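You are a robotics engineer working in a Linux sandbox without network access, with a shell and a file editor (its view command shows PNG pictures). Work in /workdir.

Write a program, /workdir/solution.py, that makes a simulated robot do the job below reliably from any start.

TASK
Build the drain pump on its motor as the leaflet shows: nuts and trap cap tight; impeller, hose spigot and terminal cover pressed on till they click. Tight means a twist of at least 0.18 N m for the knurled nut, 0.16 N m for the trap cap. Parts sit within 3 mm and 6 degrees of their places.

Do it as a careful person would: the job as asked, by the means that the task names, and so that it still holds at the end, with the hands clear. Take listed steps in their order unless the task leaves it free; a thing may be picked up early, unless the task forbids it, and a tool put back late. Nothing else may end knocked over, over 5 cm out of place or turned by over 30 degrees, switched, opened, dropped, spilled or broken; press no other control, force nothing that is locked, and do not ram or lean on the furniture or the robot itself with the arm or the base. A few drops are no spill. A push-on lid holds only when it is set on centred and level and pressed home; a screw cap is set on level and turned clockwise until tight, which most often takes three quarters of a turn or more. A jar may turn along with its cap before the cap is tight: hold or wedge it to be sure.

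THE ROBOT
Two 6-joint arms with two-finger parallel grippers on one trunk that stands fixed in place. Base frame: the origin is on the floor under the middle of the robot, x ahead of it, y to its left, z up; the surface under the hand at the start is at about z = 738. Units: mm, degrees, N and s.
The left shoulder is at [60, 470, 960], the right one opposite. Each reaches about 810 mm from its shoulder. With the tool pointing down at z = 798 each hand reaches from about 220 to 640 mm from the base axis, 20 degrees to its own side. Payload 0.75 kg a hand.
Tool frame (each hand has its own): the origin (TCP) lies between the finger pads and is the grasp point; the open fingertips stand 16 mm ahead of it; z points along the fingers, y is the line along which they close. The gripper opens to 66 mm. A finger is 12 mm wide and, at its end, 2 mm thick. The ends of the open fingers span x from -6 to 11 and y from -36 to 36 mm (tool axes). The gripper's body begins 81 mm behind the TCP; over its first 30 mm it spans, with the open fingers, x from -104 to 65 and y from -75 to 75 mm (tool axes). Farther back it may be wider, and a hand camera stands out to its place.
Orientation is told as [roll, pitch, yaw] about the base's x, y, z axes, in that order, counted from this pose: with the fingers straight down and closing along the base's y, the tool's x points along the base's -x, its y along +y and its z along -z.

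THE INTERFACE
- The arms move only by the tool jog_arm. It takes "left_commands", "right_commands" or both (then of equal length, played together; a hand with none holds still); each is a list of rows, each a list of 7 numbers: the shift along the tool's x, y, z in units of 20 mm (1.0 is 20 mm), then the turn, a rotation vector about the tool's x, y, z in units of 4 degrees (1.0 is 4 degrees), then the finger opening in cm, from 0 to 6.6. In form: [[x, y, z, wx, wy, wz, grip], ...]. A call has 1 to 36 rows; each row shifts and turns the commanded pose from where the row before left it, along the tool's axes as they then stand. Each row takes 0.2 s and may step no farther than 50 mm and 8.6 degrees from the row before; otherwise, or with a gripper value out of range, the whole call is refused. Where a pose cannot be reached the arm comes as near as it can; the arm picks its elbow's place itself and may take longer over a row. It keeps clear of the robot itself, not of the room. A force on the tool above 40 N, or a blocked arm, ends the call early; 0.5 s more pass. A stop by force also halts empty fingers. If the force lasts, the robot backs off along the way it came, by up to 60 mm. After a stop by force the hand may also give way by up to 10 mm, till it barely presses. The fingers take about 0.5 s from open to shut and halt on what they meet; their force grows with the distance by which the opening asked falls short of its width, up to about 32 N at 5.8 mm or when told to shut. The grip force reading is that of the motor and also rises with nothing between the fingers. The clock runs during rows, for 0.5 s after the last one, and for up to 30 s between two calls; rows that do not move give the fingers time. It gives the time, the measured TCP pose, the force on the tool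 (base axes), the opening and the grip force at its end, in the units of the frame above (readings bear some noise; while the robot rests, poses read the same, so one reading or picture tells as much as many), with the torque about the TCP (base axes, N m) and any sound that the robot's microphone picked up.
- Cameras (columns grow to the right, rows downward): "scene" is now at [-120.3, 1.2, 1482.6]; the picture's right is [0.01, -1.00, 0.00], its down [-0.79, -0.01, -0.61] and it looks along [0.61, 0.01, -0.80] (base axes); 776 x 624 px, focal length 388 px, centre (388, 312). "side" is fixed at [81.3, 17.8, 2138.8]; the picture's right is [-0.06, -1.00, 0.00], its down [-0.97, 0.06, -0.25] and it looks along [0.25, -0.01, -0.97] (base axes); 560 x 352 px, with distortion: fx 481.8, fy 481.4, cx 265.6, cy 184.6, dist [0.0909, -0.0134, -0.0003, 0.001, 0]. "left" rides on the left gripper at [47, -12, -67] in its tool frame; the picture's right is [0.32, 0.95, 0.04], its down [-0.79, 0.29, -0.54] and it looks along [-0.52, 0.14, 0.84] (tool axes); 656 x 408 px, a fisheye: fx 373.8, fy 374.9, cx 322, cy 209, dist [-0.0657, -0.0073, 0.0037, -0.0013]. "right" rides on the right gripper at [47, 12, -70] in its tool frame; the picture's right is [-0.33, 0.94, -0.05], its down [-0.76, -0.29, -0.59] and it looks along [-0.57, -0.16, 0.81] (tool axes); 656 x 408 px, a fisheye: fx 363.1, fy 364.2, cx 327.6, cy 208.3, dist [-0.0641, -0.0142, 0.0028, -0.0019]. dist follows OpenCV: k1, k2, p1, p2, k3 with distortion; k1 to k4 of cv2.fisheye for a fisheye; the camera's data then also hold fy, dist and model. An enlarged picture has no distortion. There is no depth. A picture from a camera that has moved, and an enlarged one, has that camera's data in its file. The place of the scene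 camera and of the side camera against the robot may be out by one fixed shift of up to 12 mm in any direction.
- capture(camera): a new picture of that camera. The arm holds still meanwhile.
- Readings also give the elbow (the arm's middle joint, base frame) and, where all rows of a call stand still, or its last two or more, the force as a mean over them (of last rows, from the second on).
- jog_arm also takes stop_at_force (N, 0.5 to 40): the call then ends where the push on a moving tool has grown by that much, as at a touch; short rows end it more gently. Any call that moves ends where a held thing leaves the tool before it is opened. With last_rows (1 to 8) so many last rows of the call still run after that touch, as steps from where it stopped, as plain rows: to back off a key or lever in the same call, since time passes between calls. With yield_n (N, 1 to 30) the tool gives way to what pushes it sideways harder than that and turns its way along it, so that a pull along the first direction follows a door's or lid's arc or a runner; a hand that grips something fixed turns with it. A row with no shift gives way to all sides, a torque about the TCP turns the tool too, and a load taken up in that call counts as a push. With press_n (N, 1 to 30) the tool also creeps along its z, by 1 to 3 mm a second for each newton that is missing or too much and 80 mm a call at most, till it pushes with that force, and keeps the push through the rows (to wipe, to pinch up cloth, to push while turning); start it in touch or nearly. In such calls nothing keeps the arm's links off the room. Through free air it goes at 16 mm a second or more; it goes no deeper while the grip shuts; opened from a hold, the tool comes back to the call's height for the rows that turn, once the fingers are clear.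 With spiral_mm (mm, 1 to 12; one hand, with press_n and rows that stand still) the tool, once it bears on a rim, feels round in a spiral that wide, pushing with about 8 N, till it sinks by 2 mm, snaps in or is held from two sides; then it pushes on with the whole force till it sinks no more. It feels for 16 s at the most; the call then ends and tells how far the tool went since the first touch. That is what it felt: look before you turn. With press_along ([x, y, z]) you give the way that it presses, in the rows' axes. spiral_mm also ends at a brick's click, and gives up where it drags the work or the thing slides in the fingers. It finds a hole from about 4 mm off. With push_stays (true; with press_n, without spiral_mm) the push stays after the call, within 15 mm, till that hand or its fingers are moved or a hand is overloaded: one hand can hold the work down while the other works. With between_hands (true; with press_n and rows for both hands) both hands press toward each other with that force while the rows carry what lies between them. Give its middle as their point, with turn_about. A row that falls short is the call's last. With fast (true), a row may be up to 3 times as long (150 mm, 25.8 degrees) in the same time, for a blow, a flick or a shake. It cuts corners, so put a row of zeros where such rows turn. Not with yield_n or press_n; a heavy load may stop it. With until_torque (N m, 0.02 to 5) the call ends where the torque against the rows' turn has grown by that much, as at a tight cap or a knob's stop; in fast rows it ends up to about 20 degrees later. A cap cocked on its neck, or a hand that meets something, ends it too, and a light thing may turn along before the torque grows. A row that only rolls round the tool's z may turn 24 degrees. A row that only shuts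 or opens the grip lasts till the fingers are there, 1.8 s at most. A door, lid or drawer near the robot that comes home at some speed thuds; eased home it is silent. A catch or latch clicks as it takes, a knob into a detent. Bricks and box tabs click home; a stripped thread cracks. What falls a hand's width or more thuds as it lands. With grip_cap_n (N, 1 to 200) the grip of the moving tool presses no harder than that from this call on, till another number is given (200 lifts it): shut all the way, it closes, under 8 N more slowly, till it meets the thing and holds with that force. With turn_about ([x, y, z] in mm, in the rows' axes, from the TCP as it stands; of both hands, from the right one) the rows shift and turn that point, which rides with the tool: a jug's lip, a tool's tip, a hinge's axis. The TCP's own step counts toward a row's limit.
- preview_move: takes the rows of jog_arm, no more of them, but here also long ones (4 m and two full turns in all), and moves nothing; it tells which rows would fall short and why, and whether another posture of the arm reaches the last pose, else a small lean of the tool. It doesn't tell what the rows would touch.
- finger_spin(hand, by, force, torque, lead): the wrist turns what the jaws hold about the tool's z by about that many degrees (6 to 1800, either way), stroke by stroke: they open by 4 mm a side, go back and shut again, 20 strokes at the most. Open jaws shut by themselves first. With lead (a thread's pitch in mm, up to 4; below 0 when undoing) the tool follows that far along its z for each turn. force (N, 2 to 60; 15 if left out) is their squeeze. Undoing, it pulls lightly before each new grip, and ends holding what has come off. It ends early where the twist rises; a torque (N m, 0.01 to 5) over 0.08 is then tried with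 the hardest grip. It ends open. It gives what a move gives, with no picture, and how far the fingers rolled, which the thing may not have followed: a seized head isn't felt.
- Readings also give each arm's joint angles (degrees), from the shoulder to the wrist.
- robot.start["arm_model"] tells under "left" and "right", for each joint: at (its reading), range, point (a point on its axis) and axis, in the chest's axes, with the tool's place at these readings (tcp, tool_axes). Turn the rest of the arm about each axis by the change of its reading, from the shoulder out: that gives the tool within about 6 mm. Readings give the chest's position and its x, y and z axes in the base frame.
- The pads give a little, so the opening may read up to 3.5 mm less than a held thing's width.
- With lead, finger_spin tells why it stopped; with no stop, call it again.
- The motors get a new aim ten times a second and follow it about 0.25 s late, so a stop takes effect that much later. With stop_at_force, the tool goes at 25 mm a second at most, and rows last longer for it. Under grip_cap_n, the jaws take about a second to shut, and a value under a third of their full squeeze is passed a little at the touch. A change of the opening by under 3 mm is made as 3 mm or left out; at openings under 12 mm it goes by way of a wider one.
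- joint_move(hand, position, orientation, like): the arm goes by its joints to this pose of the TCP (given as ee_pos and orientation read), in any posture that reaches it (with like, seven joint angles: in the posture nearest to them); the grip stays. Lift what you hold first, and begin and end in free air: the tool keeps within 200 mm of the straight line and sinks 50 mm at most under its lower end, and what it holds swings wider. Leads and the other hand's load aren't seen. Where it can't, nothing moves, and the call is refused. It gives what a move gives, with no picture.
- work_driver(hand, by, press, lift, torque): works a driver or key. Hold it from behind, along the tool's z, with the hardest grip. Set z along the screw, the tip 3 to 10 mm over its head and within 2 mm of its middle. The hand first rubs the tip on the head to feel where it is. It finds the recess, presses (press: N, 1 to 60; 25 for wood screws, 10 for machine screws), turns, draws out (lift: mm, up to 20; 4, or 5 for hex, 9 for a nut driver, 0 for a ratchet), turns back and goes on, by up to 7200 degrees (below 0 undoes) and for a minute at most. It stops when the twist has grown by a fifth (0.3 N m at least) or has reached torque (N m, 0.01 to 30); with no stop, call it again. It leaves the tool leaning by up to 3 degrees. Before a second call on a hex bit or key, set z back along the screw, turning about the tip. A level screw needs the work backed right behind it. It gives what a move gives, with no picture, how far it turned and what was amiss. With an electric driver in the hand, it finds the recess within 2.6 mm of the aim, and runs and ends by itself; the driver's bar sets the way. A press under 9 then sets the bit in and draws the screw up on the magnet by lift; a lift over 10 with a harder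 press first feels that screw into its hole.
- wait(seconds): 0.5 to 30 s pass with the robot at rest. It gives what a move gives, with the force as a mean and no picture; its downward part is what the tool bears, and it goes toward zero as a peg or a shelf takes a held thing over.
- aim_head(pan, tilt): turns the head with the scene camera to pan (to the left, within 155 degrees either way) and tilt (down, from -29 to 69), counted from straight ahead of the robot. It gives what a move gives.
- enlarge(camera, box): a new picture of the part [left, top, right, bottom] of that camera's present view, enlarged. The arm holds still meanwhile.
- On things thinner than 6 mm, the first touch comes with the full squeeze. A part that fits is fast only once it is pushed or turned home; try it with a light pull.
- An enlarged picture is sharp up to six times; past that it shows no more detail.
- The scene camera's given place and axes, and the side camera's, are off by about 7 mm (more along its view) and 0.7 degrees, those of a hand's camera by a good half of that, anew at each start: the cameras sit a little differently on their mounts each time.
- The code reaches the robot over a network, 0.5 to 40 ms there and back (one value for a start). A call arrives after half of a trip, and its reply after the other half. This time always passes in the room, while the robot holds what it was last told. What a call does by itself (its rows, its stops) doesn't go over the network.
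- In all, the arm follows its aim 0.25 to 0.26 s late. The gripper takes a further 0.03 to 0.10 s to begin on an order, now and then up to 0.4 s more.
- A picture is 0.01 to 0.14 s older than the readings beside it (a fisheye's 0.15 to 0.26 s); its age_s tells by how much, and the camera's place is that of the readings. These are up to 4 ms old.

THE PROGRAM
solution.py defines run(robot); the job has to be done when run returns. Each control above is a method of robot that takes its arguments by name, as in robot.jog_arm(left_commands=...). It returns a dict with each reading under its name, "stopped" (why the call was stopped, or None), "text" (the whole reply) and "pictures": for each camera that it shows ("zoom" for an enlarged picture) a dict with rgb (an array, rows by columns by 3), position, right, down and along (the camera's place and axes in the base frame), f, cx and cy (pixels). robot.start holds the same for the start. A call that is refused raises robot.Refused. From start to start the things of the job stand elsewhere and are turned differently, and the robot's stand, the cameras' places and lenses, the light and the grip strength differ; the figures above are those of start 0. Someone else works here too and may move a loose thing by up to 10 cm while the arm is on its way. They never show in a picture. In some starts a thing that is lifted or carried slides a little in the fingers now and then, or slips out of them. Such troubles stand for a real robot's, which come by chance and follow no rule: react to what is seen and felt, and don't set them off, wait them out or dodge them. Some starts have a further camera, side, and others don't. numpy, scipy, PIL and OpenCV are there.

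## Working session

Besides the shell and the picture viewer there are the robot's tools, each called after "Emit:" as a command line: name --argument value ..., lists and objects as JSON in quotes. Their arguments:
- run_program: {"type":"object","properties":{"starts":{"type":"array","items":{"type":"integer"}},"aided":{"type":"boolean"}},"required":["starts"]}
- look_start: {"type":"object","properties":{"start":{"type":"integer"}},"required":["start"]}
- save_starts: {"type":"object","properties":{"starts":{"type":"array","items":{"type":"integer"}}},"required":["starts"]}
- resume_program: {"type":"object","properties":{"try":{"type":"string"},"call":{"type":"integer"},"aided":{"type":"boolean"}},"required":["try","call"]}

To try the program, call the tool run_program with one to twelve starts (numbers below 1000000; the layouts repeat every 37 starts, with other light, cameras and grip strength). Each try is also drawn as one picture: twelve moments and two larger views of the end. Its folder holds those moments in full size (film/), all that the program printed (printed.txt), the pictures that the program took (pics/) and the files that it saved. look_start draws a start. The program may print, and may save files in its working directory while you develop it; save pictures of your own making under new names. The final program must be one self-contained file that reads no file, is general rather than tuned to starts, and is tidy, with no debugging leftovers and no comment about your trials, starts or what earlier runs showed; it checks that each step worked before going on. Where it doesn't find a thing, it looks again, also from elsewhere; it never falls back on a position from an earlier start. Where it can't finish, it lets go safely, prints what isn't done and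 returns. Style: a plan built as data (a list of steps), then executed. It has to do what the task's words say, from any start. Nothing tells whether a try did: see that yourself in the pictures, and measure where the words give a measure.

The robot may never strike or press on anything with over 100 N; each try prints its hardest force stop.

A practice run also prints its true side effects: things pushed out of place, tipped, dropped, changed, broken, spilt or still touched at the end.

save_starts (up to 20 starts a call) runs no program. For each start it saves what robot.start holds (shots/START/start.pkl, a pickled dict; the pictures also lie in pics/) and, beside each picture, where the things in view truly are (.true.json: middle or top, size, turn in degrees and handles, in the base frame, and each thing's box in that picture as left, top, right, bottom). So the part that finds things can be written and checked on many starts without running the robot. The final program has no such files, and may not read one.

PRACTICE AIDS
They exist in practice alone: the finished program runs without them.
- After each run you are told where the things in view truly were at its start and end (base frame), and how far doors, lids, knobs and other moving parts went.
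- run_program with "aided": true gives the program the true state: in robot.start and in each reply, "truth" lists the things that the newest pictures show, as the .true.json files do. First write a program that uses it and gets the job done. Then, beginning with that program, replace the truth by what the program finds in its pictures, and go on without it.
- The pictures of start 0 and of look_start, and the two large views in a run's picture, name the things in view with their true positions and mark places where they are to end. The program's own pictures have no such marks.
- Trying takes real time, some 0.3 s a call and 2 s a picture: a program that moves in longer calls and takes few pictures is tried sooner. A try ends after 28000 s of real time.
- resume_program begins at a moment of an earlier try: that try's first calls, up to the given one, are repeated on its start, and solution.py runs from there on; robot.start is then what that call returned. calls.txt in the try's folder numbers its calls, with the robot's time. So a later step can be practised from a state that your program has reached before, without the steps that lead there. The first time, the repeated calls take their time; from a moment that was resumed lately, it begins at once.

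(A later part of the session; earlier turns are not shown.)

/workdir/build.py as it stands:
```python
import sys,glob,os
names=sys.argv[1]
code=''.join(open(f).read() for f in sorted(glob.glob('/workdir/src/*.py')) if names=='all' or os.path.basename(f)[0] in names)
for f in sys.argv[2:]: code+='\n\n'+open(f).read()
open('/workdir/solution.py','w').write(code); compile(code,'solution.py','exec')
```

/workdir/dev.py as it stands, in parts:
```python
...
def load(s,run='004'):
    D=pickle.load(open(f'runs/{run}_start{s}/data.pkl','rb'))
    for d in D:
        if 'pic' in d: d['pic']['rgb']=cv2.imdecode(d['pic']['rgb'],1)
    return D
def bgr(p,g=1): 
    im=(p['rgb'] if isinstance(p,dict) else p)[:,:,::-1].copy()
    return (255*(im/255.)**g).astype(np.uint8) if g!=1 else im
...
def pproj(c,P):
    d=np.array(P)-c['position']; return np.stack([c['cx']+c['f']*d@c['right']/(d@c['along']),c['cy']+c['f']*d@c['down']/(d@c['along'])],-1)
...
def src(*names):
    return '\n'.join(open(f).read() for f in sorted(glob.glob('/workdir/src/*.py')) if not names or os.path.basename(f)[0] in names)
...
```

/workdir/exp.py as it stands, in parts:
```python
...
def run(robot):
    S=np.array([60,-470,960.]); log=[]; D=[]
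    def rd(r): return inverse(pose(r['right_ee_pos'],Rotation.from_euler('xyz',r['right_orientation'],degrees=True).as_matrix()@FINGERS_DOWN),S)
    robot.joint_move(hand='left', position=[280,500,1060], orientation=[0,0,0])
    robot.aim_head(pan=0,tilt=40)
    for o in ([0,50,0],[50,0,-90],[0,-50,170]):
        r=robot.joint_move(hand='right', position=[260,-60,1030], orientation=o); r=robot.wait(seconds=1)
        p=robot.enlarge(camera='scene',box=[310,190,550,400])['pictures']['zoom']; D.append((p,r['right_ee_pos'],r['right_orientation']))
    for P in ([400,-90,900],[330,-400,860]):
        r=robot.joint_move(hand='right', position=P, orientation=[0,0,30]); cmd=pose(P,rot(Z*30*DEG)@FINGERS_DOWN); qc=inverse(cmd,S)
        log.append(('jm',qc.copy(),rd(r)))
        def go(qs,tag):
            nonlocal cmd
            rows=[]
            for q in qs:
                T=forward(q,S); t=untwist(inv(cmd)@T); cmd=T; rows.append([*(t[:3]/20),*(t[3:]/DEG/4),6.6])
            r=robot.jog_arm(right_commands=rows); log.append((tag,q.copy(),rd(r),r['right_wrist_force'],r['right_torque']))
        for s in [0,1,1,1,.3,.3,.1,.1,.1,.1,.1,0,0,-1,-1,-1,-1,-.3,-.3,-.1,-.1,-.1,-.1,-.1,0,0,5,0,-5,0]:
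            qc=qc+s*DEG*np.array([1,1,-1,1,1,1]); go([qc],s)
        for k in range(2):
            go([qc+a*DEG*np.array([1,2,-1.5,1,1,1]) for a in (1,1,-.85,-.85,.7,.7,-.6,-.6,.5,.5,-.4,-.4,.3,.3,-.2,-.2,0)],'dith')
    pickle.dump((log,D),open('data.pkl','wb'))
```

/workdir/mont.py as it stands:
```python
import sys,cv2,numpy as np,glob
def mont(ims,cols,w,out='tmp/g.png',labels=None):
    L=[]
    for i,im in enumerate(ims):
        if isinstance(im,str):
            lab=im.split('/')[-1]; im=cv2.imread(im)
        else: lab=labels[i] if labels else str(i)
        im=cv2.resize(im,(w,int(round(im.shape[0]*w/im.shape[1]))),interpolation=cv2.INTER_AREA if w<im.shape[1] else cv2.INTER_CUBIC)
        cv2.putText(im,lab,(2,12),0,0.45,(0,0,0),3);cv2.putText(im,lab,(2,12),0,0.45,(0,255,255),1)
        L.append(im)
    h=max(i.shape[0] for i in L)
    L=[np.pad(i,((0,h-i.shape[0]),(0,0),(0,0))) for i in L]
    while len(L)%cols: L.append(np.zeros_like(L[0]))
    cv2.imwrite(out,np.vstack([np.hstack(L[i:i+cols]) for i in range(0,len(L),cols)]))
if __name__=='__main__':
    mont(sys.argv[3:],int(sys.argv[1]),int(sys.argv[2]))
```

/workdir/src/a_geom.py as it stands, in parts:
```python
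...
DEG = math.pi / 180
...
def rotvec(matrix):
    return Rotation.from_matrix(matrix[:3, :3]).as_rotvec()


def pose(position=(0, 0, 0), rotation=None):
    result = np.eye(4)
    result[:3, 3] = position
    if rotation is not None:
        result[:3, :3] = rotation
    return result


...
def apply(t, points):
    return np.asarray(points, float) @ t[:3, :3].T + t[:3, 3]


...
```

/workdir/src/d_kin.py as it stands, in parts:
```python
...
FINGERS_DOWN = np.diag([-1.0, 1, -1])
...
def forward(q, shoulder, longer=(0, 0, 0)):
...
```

View /workdir/tmp/g.png

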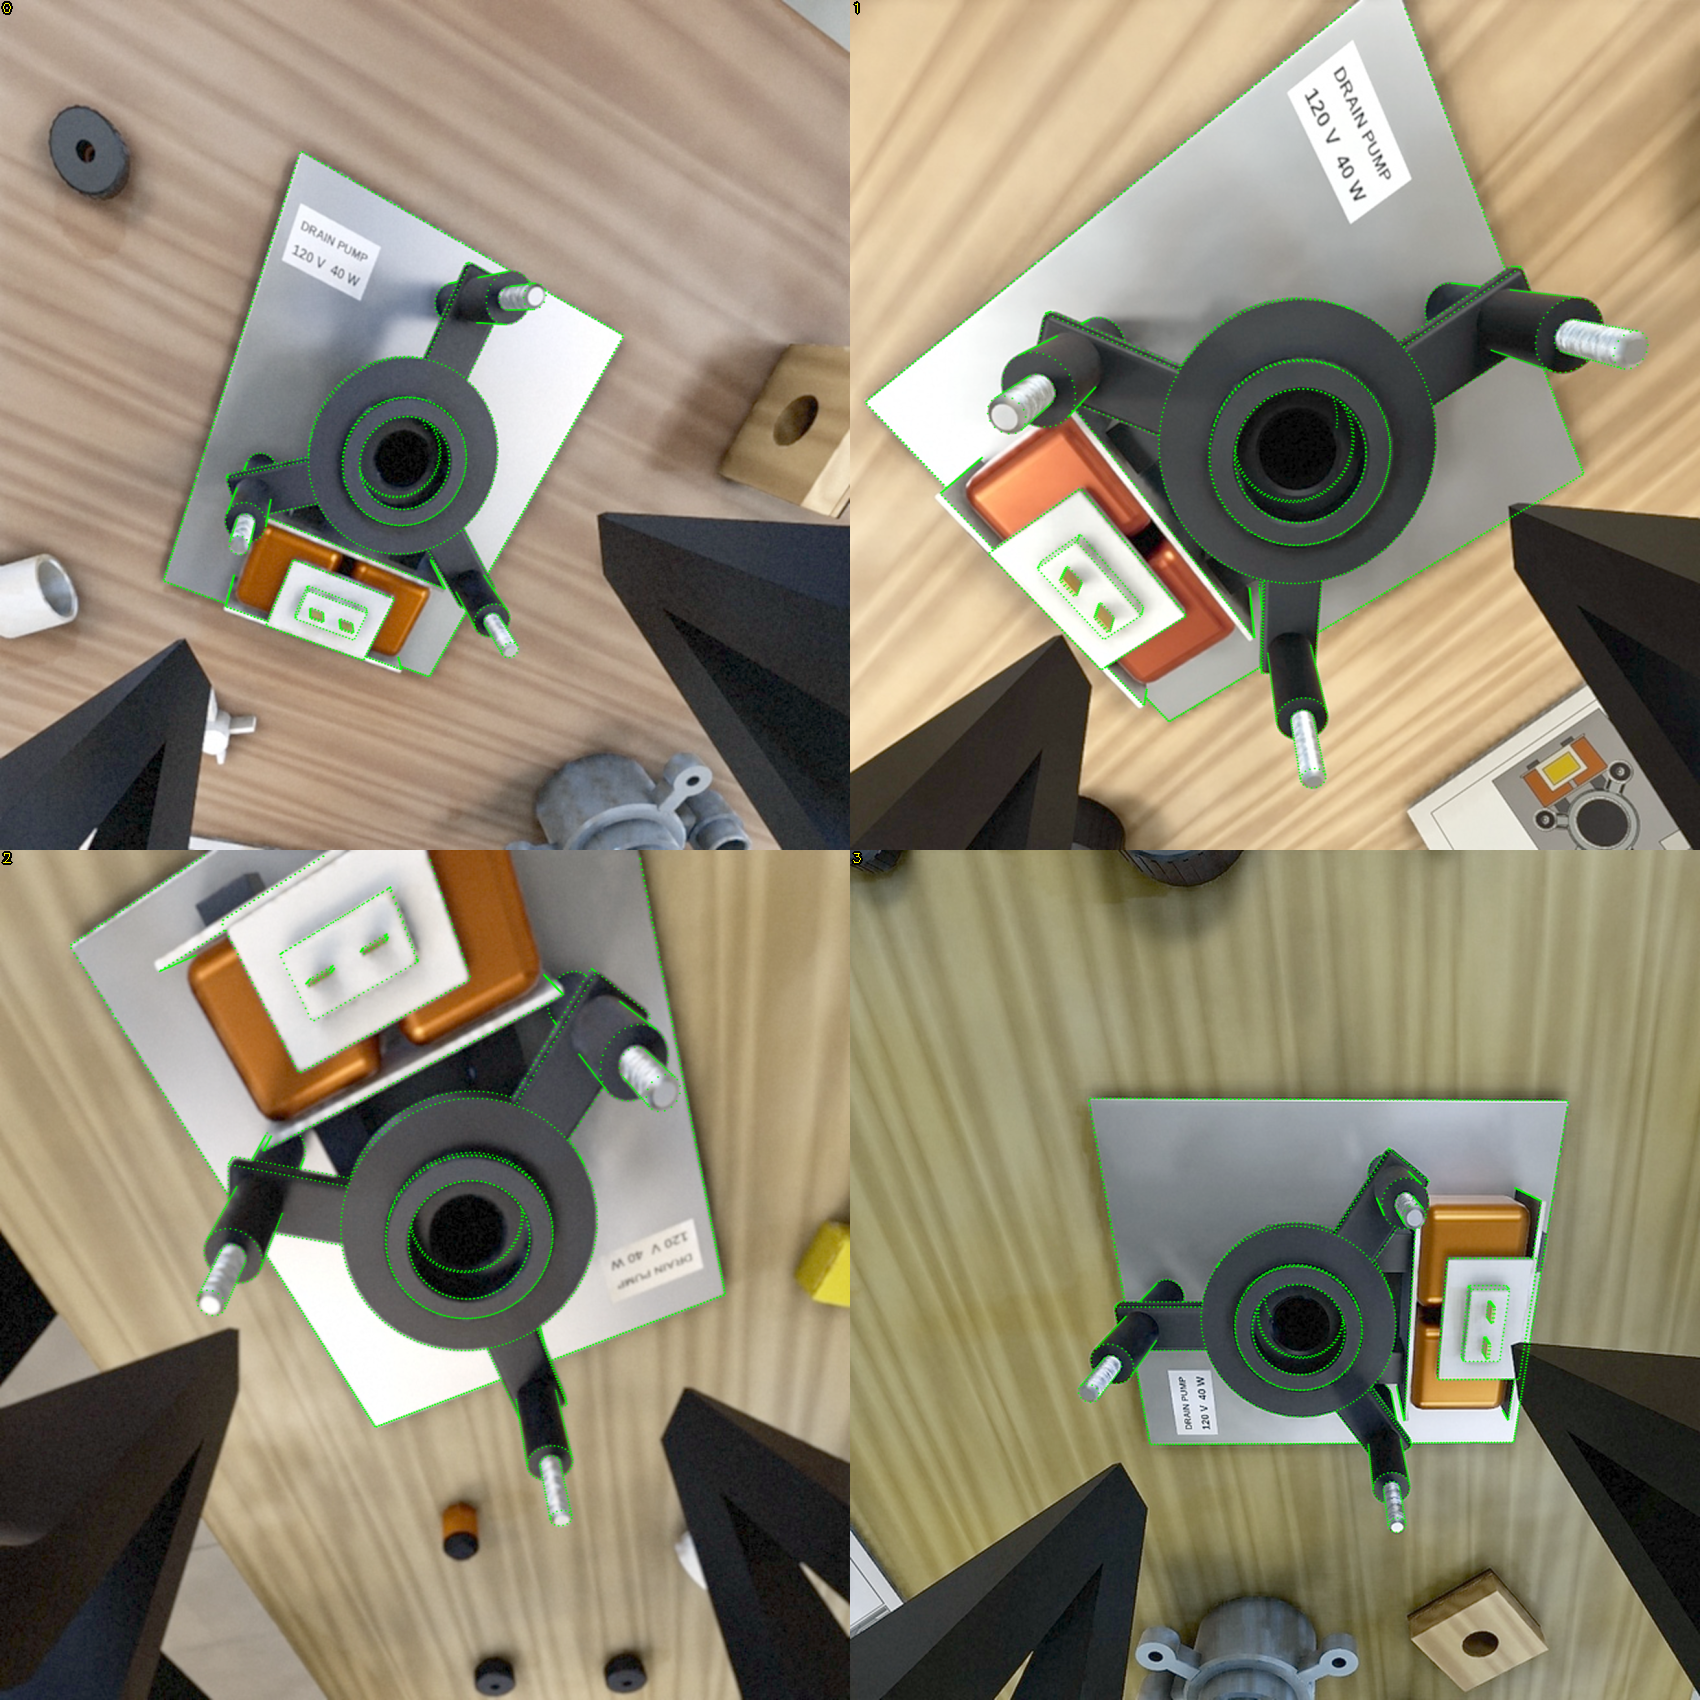

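```bash
cd /workdir && python3 - <<'E'
s=open('exp.py').read()
s=s.replace("qc=qc+s*DEG*np.array([1,1,-1,1,1,1]); go([qc],s)","d=s*DEG*np.array([1,1,-1,1,1,1]); qc=qc+d; go([qc] if abs(s)<2 else [qc-d*k for k in (.75,.5,.25,0)],s)")
s=s.replace("[1,2,-1.5,1,1,1]","[.6,1.8,-1.2,.8,.8,.8]")
open('exp.py','w').write(s)
E
python3 build.py ad exp.py; rm tmp/g.png
```

```text
(no output)
```

Emit:
run_program --starts '[3]' --aided true

```text
start 3: the program ran to its end; ended at 84 s after 77 calls; force stops 0; side effects: none; picture: runs/007_start3/film.png
truly, at the start (base frame, mm): pump motor middle [430.0, -120.0, 794.0], turned -15.0 degrees; magnet rotor middle [274.0, 63.0, 767.0], turned -72.0 degrees; shaft seal middle [341.0, -390.0, 741.0]; gasket ring middle [542.0, 294.0, 737.0]; pump housing middle [477.0, 124.0, 774.0], turned -124.0 degrees; check valve middle [267.0, -251.0, 747.0], turned 22.0 degrees; coin strainer middle [545.0, -430.0, 755.0], turned 48.0 degrees; impeller middle [625.0, -284.0, 745.0], turned 90.0 degrees; knurled nut middle [290.0, 251.0, 742.0], turned -4.0 degrees; knurled nut middle [402.0, 394.0, 742.0], turned 14.0 degrees; knurled nut middle [261.0, -416.0, 742.0], turned -173.0 degrees; hose spigot middle [395.0, -429.0, 751.0], turned 76.0 degrees; trap cap middle [489.0, -327.0, 749.0], turned -98.0 degrees; terminal cover middle [333.0, -325.0, 744.0], turned -19.0 degrees; rotor block middle [353.0, 186.0, 744.0], turned -115.0 degrees; leaflet middle [728.0, 9.0, 874.0], turned -95.0 degrees
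truly, at the end (base frame, mm): pump motor middle [430.0, -120.0, 794.0], turned -15.0 degrees; magnet rotor middle [274.0, 63.0, 767.0], turned -72.0 degrees; shaft seal middle [341.0, -390.0, 741.0]; gasket ring middle [542.0, 294.0, 737.0]; pump housing middle [477.0, 124.0, 774.0], turned -124.0 degrees; check valve middle [267.0, -251.0, 747.0], turned 22.0 degrees; coin strainer middle [545.0, -430.0, 755.0], turned 48.0 degrees; impeller middle [625.0, -284.0, 745.0], turned 90.0 degrees; knurled nut middle [290.0, 251.0, 742.0], turned -4.0 degrees; knurled nut middle [402.0, 394.0, 742.0], turned 14.0 degrees; knurled nut middle [261.0, -416.0, 742.0], turned -173.0 degrees; hose spigot middle [395.0, -429.0, 751.0], turned 76.0 degrees; trap cap middle [489.0, -327.0, 749.0], turned -98.0 degrees; terminal cover middle [333.0, -325.0, 744.0], turned -19.0 degrees; rubber mount middle [724.0, -573.0, 747.0], turned -57.0 degrees; rotor block middle [353.0, 186.0, 744.0], turned -115.0 degrees
```

```bash
cd /workdir && python3 - <<'E'
from dev import *
exec(src('a','d'))
for s in (3,):
    log,D=pickle.load(open(f'runs/007_start{s}/data.pkl','rb')); qp=log[0][2]
    for l in log[:33 if s==9 else 66]:
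        print(str(l[0]).ljust(5),' '.join('%5.2f'%x for x in (l[1]-l[2])/DEG),' |',' '.join('%5.2f'%x for x in (l[2]-qp)/DEG)); qp=l[2]
ims=[]
for p,P,o in D:
    T=pose(P,Rotation.from_euler('xyz',o,degrees=True).as_matrix()@FINGERS_DOWN); im=bgr(p,.6)
    side=abs(o[2])==90
    for a in range(-100,101,20):
        for z in range(-200,21,20):
            u,v=pproj(p,apply(T,[a,0,z] if side else [0,a,z])); cv2.circle(im,(int(u),int(v)),2 if a and z else 3,(0,255,0) if a and z else (0,0,255),-1)
    ims.append(im)
mont(ims[:2],2,776)
E
```

```text
jm     0.10 -0.38  0.28 -0.09 -0.50  0.32  |  0.00  0.00  0.00  0.00  0.00  0.00
0      0.09 -0.47  0.35 -0.03 -0.61  0.30  |  0.01  0.08 -0.07 -0.07  0.11  0.03
1      0.27 -0.16 -0.76  0.00  0.34  0.21  |  0.82  0.69  0.10  0.97  0.05  1.09
1      0.33 -0.02 -1.34  0.04  0.75  0.48  |  0.95  0.86 -0.42  0.96  0.60  0.73
1      0.23 -0.14 -1.18  0.07  0.60  0.17  |  1.09  1.12 -1.15  0.97  1.15  1.31
0.3    0.28 -0.01 -1.33  0.11  0.60  0.27  |  0.25  0.17 -0.15  0.26  0.30  0.21
0.3    0.24 -0.16 -1.15  0.21  0.41  0.36  |  0.34  0.45 -0.48  0.20  0.49  0.21
0.1    0.13 -0.11 -1.16  0.29  0.48  0.24  |  0.22  0.05 -0.09  0.02  0.03  0.21
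0.1    0.10 -0.10 -1.24  0.38  0.66  0.22  |  0.13  0.09 -0.02  0.01 -0.07  0.12
0.1    0.13 -0.14 -1.23  0.11  0.72  0.22  |  0.06  0.14 -0.11  0.37  0.04  0.09
0.1    0.26 -0.32 -0.91  0.06  0.32  0.36  | -0.03  0.29 -0.42  0.15  0.50 -0.03
0.1    0.21 -0.35 -0.76  0.12  0.20  0.40  |  0.15  0.12 -0.25  0.04  0.22  0.05
0      0.21 -0.35 -0.76  0.12  0.20  0.40  |  0.00  0.00  0.00  0.00  0.00  0.00
0      0.21 -0.35 -0.76  0.12  0.20  0.40  |  0.00  0.00  0.00  0.00  0.00  0.00
-1    -0.18 -1.36  0.14 -0.18 -0.43 -0.19  | -0.61  0.02  0.10 -0.70 -0.37 -0.40
-1    -0.18 -2.31  0.01  0.07 -0.20 -0.39  | -1.00 -0.05  1.13 -1.24 -1.23 -0.80
-1    -0.31 -2.74  0.18  0.12 -0.47 -0.35  | -0.86 -0.57  0.83 -1.05 -0.74 -1.04
-1    -0.04 -2.78  0.10 -0.24 -0.38 -0.34  | -1.27 -0.96  1.08 -0.64 -1.09 -1.01
-0.3  -0.06 -2.77  0.11 -0.08 -0.42  0.03  | -0.29 -0.31  0.29 -0.47 -0.26 -0.67
-0.3   0.00 -2.48 -0.29 -0.27 -0.01 -0.04  | -0.36 -0.59  0.70 -0.10 -0.71 -0.22
-0.1  -0.03 -2.57 -0.20 -0.37 -0.10 -0.08  | -0.06 -0.01  0.01 -0.00 -0.00 -0.06
-0.1  -0.10 -2.60 -0.17 -0.07 -0.01 -0.15  | -0.04 -0.08  0.07 -0.40 -0.19 -0.03
-0.1  -0.05 -2.70 -0.07 -0.17 -0.11 -0.10  | -0.15  0.00 -0.00 -0.01  0.00 -0.15
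-0.1  -0.04 -2.63 -0.23 -0.27 -0.12 -0.20  | -0.11 -0.17  0.26 -0.00 -0.09 -0.01
-0.1  -0.09 -2.78 -0.00  0.03 -0.10 -0.15  | -0.05  0.05 -0.13 -0.40 -0.12 -0.14
0     -0.08 -2.80  0.03  0.03 -0.11 -0.14  | -0.01  0.01 -0.03 -0.00  0.01 -0.01
0     -0.08 -2.80  0.03  0.03 -0.11 -0.14  |  0.00  0.00  0.00  0.00  0.00  0.00
5      0.09 -0.06 -1.09  0.25  0.49  0.16  |  4.83  2.26 -3.88  4.78  4.40  4.70
0      0.07 -0.12 -0.98  0.21  0.35  0.14  |  0.02  0.07 -0.11  0.04  0.14  0.02
-5    -0.11 -2.46 -0.35 -0.29 -0.07  0.11  | -4.82 -2.66  4.37 -4.49 -4.58 -4.97
0     -0.11 -2.46 -0.34 -0.19 -0.10  0.08  | -0.00  0.00 -0.01 -0.10  0.03  0.02
dith   0.06 -1.09 -0.60 -0.13  0.03  0.33  | -0.17 -1.37  0.26 -0.07 -0.13 -0.24
dith   0.02 -1.34 -0.89 -0.11  0.24  0.28  |  0.04  0.24  0.29 -0.01 -0.22  0.05
jm    -0.24 -1.53  0.14  0.31 -0.20 -0.35  | -32.39 -33.98 60.97  0.58 -26.38 -32.01
0     -0.18 -1.41 -0.03  0.28 -0.07 -0.27  | -0.06 -0.13  0.16  0.03 -0.13 -0.08
1      0.03 -0.40 -0.76  0.26  0.26  0.21  |  0.79 -0.01 -0.27  1.01  0.67  0.52
1      0.38 -0.13 -0.40 -0.09  0.01  0.32  |  0.65  0.74 -1.36  1.35  1.25  0.89
1      0.11  0.13 -0.72  0.23  0.39  0.17  |  1.27  0.73 -0.68  0.69  0.62  1.15
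0.3    0.23  0.02 -0.68 -0.07  0.39  0.25  |  0.18  0.42 -0.34  0.60  0.30  0.22
0.3    0.07 -0.04 -0.66  0.31  0.35  0.13  |  0.46  0.36 -0.33 -0.08  0.35  0.43
0.1    0.15 -0.12 -0.61 -0.05  0.12  0.17  |  0.02  0.18 -0.15  0.45  0.33  0.06
0.1    0.16  0.00 -0.73  0.17  0.24  0.11  |  0.09 -0.02  0.02 -0.12 -0.03  0.16
0.1    0.08  0.05 -0.74  0.26  0.31  0.04  |  0.18  0.05 -0.09  0.01  0.03  0.17
0.1    0.16 -0.01 -0.75  0.03  0.23  0.31  |  0.02  0.16 -0.09  0.33  0.18 -0.17
0.1    0.23  0.06 -0.74  0.15  0.15  0.36  |  0.02  0.03 -0.12 -0.03  0.18  0.05
0      0.23  0.06 -0.74  0.15  0.15  0.36  |  0.00  0.00  0.00  0.00  0.00  0.00
0      0.23  0.06 -0.74  0.15  0.15  0.36  |  0.00  0.00  0.00  0.00  0.00  0.00
-1    -0.07 -0.92  0.17 -0.32 -0.45  0.15  | -0.69 -0.02  0.09 -0.52 -0.40 -0.79
-1     0.02 -1.54 -0.05 -0.30 -0.20  0.03  | -1.09 -0.38  1.22 -1.02 -1.25 -0.89
-1    -0.17 -1.43 -0.02 -0.08 -0.14 -0.01  | -0.82 -1.10  0.97 -1.22 -1.06 -0.96
-1    -0.09 -1.68  0.05 -0.14 -0.29 -0.04  | -1.08 -0.75  0.93 -0.94 -0.85 -0.97
-0.3   0.11 -1.75  0.17 -0.35 -0.42  0.21  | -0.50 -0.23  0.18 -0.08 -0.17 -0.55
-0.3  -0.12 -1.63  0.12 -0.10 -0.37 -0.09  | -0.07 -0.42  0.35 -0.55 -0.35 -0.00
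-0.1   0.02 -1.60  0.17 -0.23 -0.44  0.08  | -0.25 -0.13  0.06  0.03 -0.03 -0.27
-0.1   0.03 -1.73  0.25 -0.33 -0.49  0.08  | -0.10  0.03  0.02 -0.00 -0.05 -0.10
-0.1  -0.03 -1.63  0.12  0.19 -0.33 -0.30  | -0.04 -0.20  0.23 -0.62 -0.27  0.28
-0.1  -0.06 -1.63  0.04  0.11 -0.04 -0.44  | -0.07 -0.10  0.17 -0.02 -0.39  0.04
-0.1   0.03 -1.57  0.13 -0.07 -0.09 -0.30  | -0.19 -0.16  0.02  0.07 -0.05 -0.24
0      0.05 -1.57  0.12 -0.07 -0.08 -0.28  | -0.02 -0.00  0.00 -0.00 -0.00 -0.02
0      0.05 -1.57  0.12 -0.07 -0.08 -0.28  |  0.00  0.00  0.00  0.00  0.00  0.00
5      0.16  0.10 -0.95  0.31  0.67  0.06  |  4.89  3.33 -3.93  4.62  4.24  4.65
0      0.16  0.02 -0.84  0.21  0.54  0.12  | -0.00  0.08 -0.10  0.10  0.14 -0.06
-5    -0.21 -1.68  0.23  0.05 -0.37 -0.22  | -4.63 -3.30  3.92 -4.83 -4.09 -4.67
0     -0.22 -1.63  0.09  0.18 -0.25 -0.22  |  0.01 -0.05  0.14 -0.13 -0.12  0.00
dith   0.09 -0.81 -0.28  0.08 -0.08  0.36  | -0.31 -0.82  0.38  0.10 -0.16 -0.58
dith   0.21 -0.61 -0.31 -0.04  0.04  0.36  | -0.12 -0.19  0.03  0.12 -0.12  0.00
```

View /workdir/tmp/g.png

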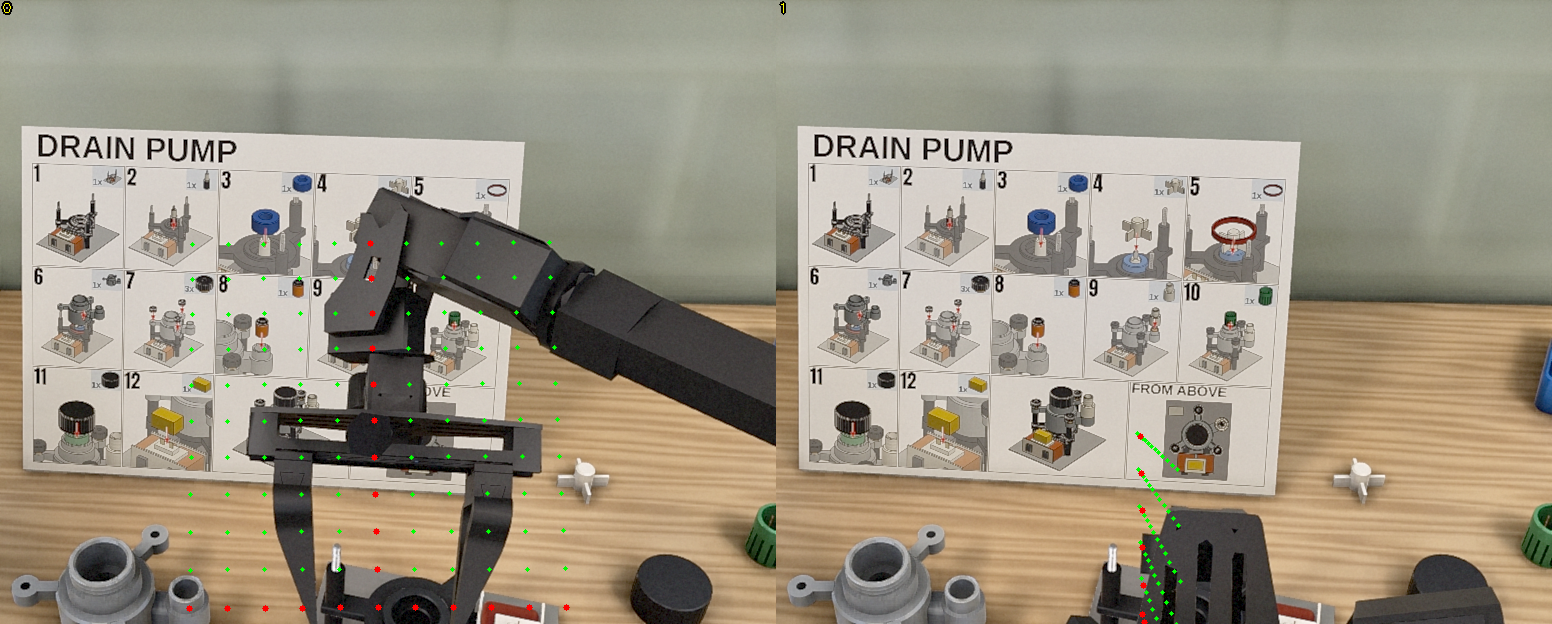

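```bash
cd /workdir
cat >> src/d_kin.py <<'E'


def jacobian(q, shoulder):
    """Shift (mm) and turn of the tool, in base axes, for a turn of each joint."""
    here = forward(q, shoulder)
    moved = [forward(q + step, shoulder) for step in 1e-5 * np.eye(6)]
    return 1e5 * np.array([np.r_[t[:3, 3] - here[:3, 3], rotvec(t[:3, :3] @ here[:3, :3].T)] for t in moved]).T
E
python3 - <<'E'
from dev import *
exec(src('a','d'))
S=np.array([60,-470,960.])
log,D=pickle.load(open(f'runs/007_start3/data.pkl','rb'))
for L in (log[1:33],log[34:]):
    tau=np.array([jacobian(l[2],S).T@np.r_[np.array(l[3])/1000,l[4]] for l in L]); s=np.array([(l[1]-l[2])/DEG for l in L])
    for j in range(6):
        k=np.polyfit(s[:,j],tau[:,j],1); print(j,k,'zero at',round(-k[1]/k[0],2),'res',np.std(tau[:,j]-np.polyval(k,s[:,j])).round(3),'tau+',tau[2:13,j].mean().round(2),tau[2:13,j].std().round(2),'tau-',tau[16:26,j].mean().round(2),tau[16:26,j].std().round(2), 's',s[2:13,j].mean().round(2),s[16:26,j].mean().round(2))
    e=np.array([jacobian(l[2],S)@(l[1]-l[2]) for l in L]); print(e[2:13,:3].std(0),e[16:26,:3].std(0))
mont([bgr(D[2][0],.6)],1,776)
E
```

```text
0 [0.19 0.04] zero at -0.22 res 0.238 tau+ 0.08 0.26 tau- 0.03 0.17 s 0.21 -0.06
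1 [0.84 1.54] zero at -1.84 res 0.979 tau+ 1.61 0.48 tau- -0.68 0.3 s -0.18 -2.69
2 [-8.09 -4.34] zero at -0.54 res 1.939 tau+ 4.7 0.67 tau- -5.02 0.29 s -1.07 -0.07
3 [-0.63 -0.04] zero at -0.06 res 0.137 tau+ -0.23 0.1 tau- 0.08 0.09 s 0.15 -0.14
4 [ 7.03 -0.95] zero at 0.13 res 1.841 tau+ 3.03 0.33 tau- -3.64 0.13 s 0.47 -0.14
5 [-0.14  0.01] zero at 0.05 res 0.026 tau+ -0.05 0.02 tau- 0.03 0.02 s 0.32 -0.13
[0.25 0.44 0.22] [0.44 0.19 0.41]
0 [-0.15  0.09] zero at 0.65 res 0.221 tau+ 0.02 0.25 tau- 0.21 0.16 s 0.19 -0.0
1 [0.47 0.71] zero at -1.53 res 0.285 tau+ 0.72 0.12 tau- 0.01 0.19 s 0.01 -1.63
2 [-7.86 -2.32] zero at -0.29 res 0.943 tau+ 3.62 0.24 tau- -3.37 0.3 s -0.68 0.13
3 [-0.6   0.03] zero at 0.05 res 0.167 tau+ -0.13 0.1 tau- 0.18 0.1 s 0.11 -0.11
4 [ 4.4 -0.2] zero at 0.05 res 0.947 tau+ 1.64 0.11 tau- -1.87 0.16 s 0.23 -0.26
5 [-0.12  0.02] zero at 0.13 res 0.052 tau+ -0.02 0.04 tau- 0.05 0.03 s 0.23 -0.14
[0.49 0.37 0.23] [0.57 0.31 0.29]
```

```bash
cd /workdir && python3 - <<'E'
from dev import *
exec(src('a','d'))
S=np.array([60,-470,960.])
log,D=pickle.load(open(f'runs/007_start3/data.pkl','rb'))
for L in (log[1:33],log[34:]):
    tau=np.array([jacobian(l[2],S).T@np.r_[np.array(l[3])/1000,l[4]+np.cross(-.2*forward(l[2],S)[:3,2],l[3])] for l in L]); s=np.array([(l[1]-l[2])/DEG for l in L])
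    for j in range(6):
        k=np.polyfit(s[:,j],tau[:,j],1); print(j,k,'zero at',round(-k[1]/k[0],2),'res',np.std(tau[:,j]-np.polyval(k,s[:,j])).round(3),'tau+',tau[2:13,j].mean().round(2),tau[2:13,j].std().round(2),'tau-',tau[16:26,j].mean().round(2),tau[16:26,j].std().round(2), 's',s[2:13,j].mean().round(2),s[16:26,j].mean().round(2))
E
```

```text
0 [-0.33 -0.02] zero at -0.06 res 0.245 tau+ -0.12 0.27 tau- -0.0 0.18 s 0.21 -0.06
1 [-2.03 -2.14] zero at -1.05 res 0.368 tau+ -1.73 0.29 tau- 3.27 0.25 s -0.18 -2.69
2 [-2.2  -1.01] zero at -0.46 res 0.479 tau+ 1.36 0.33 tau- -1.06 0.17 s -1.07 -0.07
3 [-0.33 -0.  ] zero at -0.0 res 0.062 tau+ -0.1 0.02 tau- 0.07 0.02 s 0.15 -0.14
4 [-0.79  0.08] zero at 0.1 res 0.168 tau+ -0.32 0.05 tau- 0.32 0.09 s 0.47 -0.14
5 [-0.14  0.01] zero at 0.05 res 0.026 tau+ -0.05 0.02 tau- 0.03 0.02 s 0.32 -0.13
0 [-0.38  0.07] zero at 0.18 res 0.242 tau+ -0.08 0.26 tau- 0.2 0.16 s 0.19 -0.0
1 [-2.03 -1.13] zero at -0.56 res 0.257 tau+ -1.24 0.18 tau- 2.16 0.2 s 0.01 -1.63
2 [-3.34 -0.82] zero at -0.25 res 0.402 tau+ 1.67 0.12 tau- -1.23 0.2 s -0.68 0.13
3 [-0.2   0.02] zero at 0.08 res 0.066 tau+ -0.02 0.06 tau- 0.06 0.03 s 0.11 -0.11
4 [-0.88  0.  ] zero at 0.0 res 0.16 tau+ -0.31 0.1 tau- 0.27 0.1 s 0.23 -0.26
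5 [-0.12  0.02] zero at 0.13 res 0.052 tau+ -0.02 0.04 tau- 0.05 0.03 s 0.23 -0.14
```

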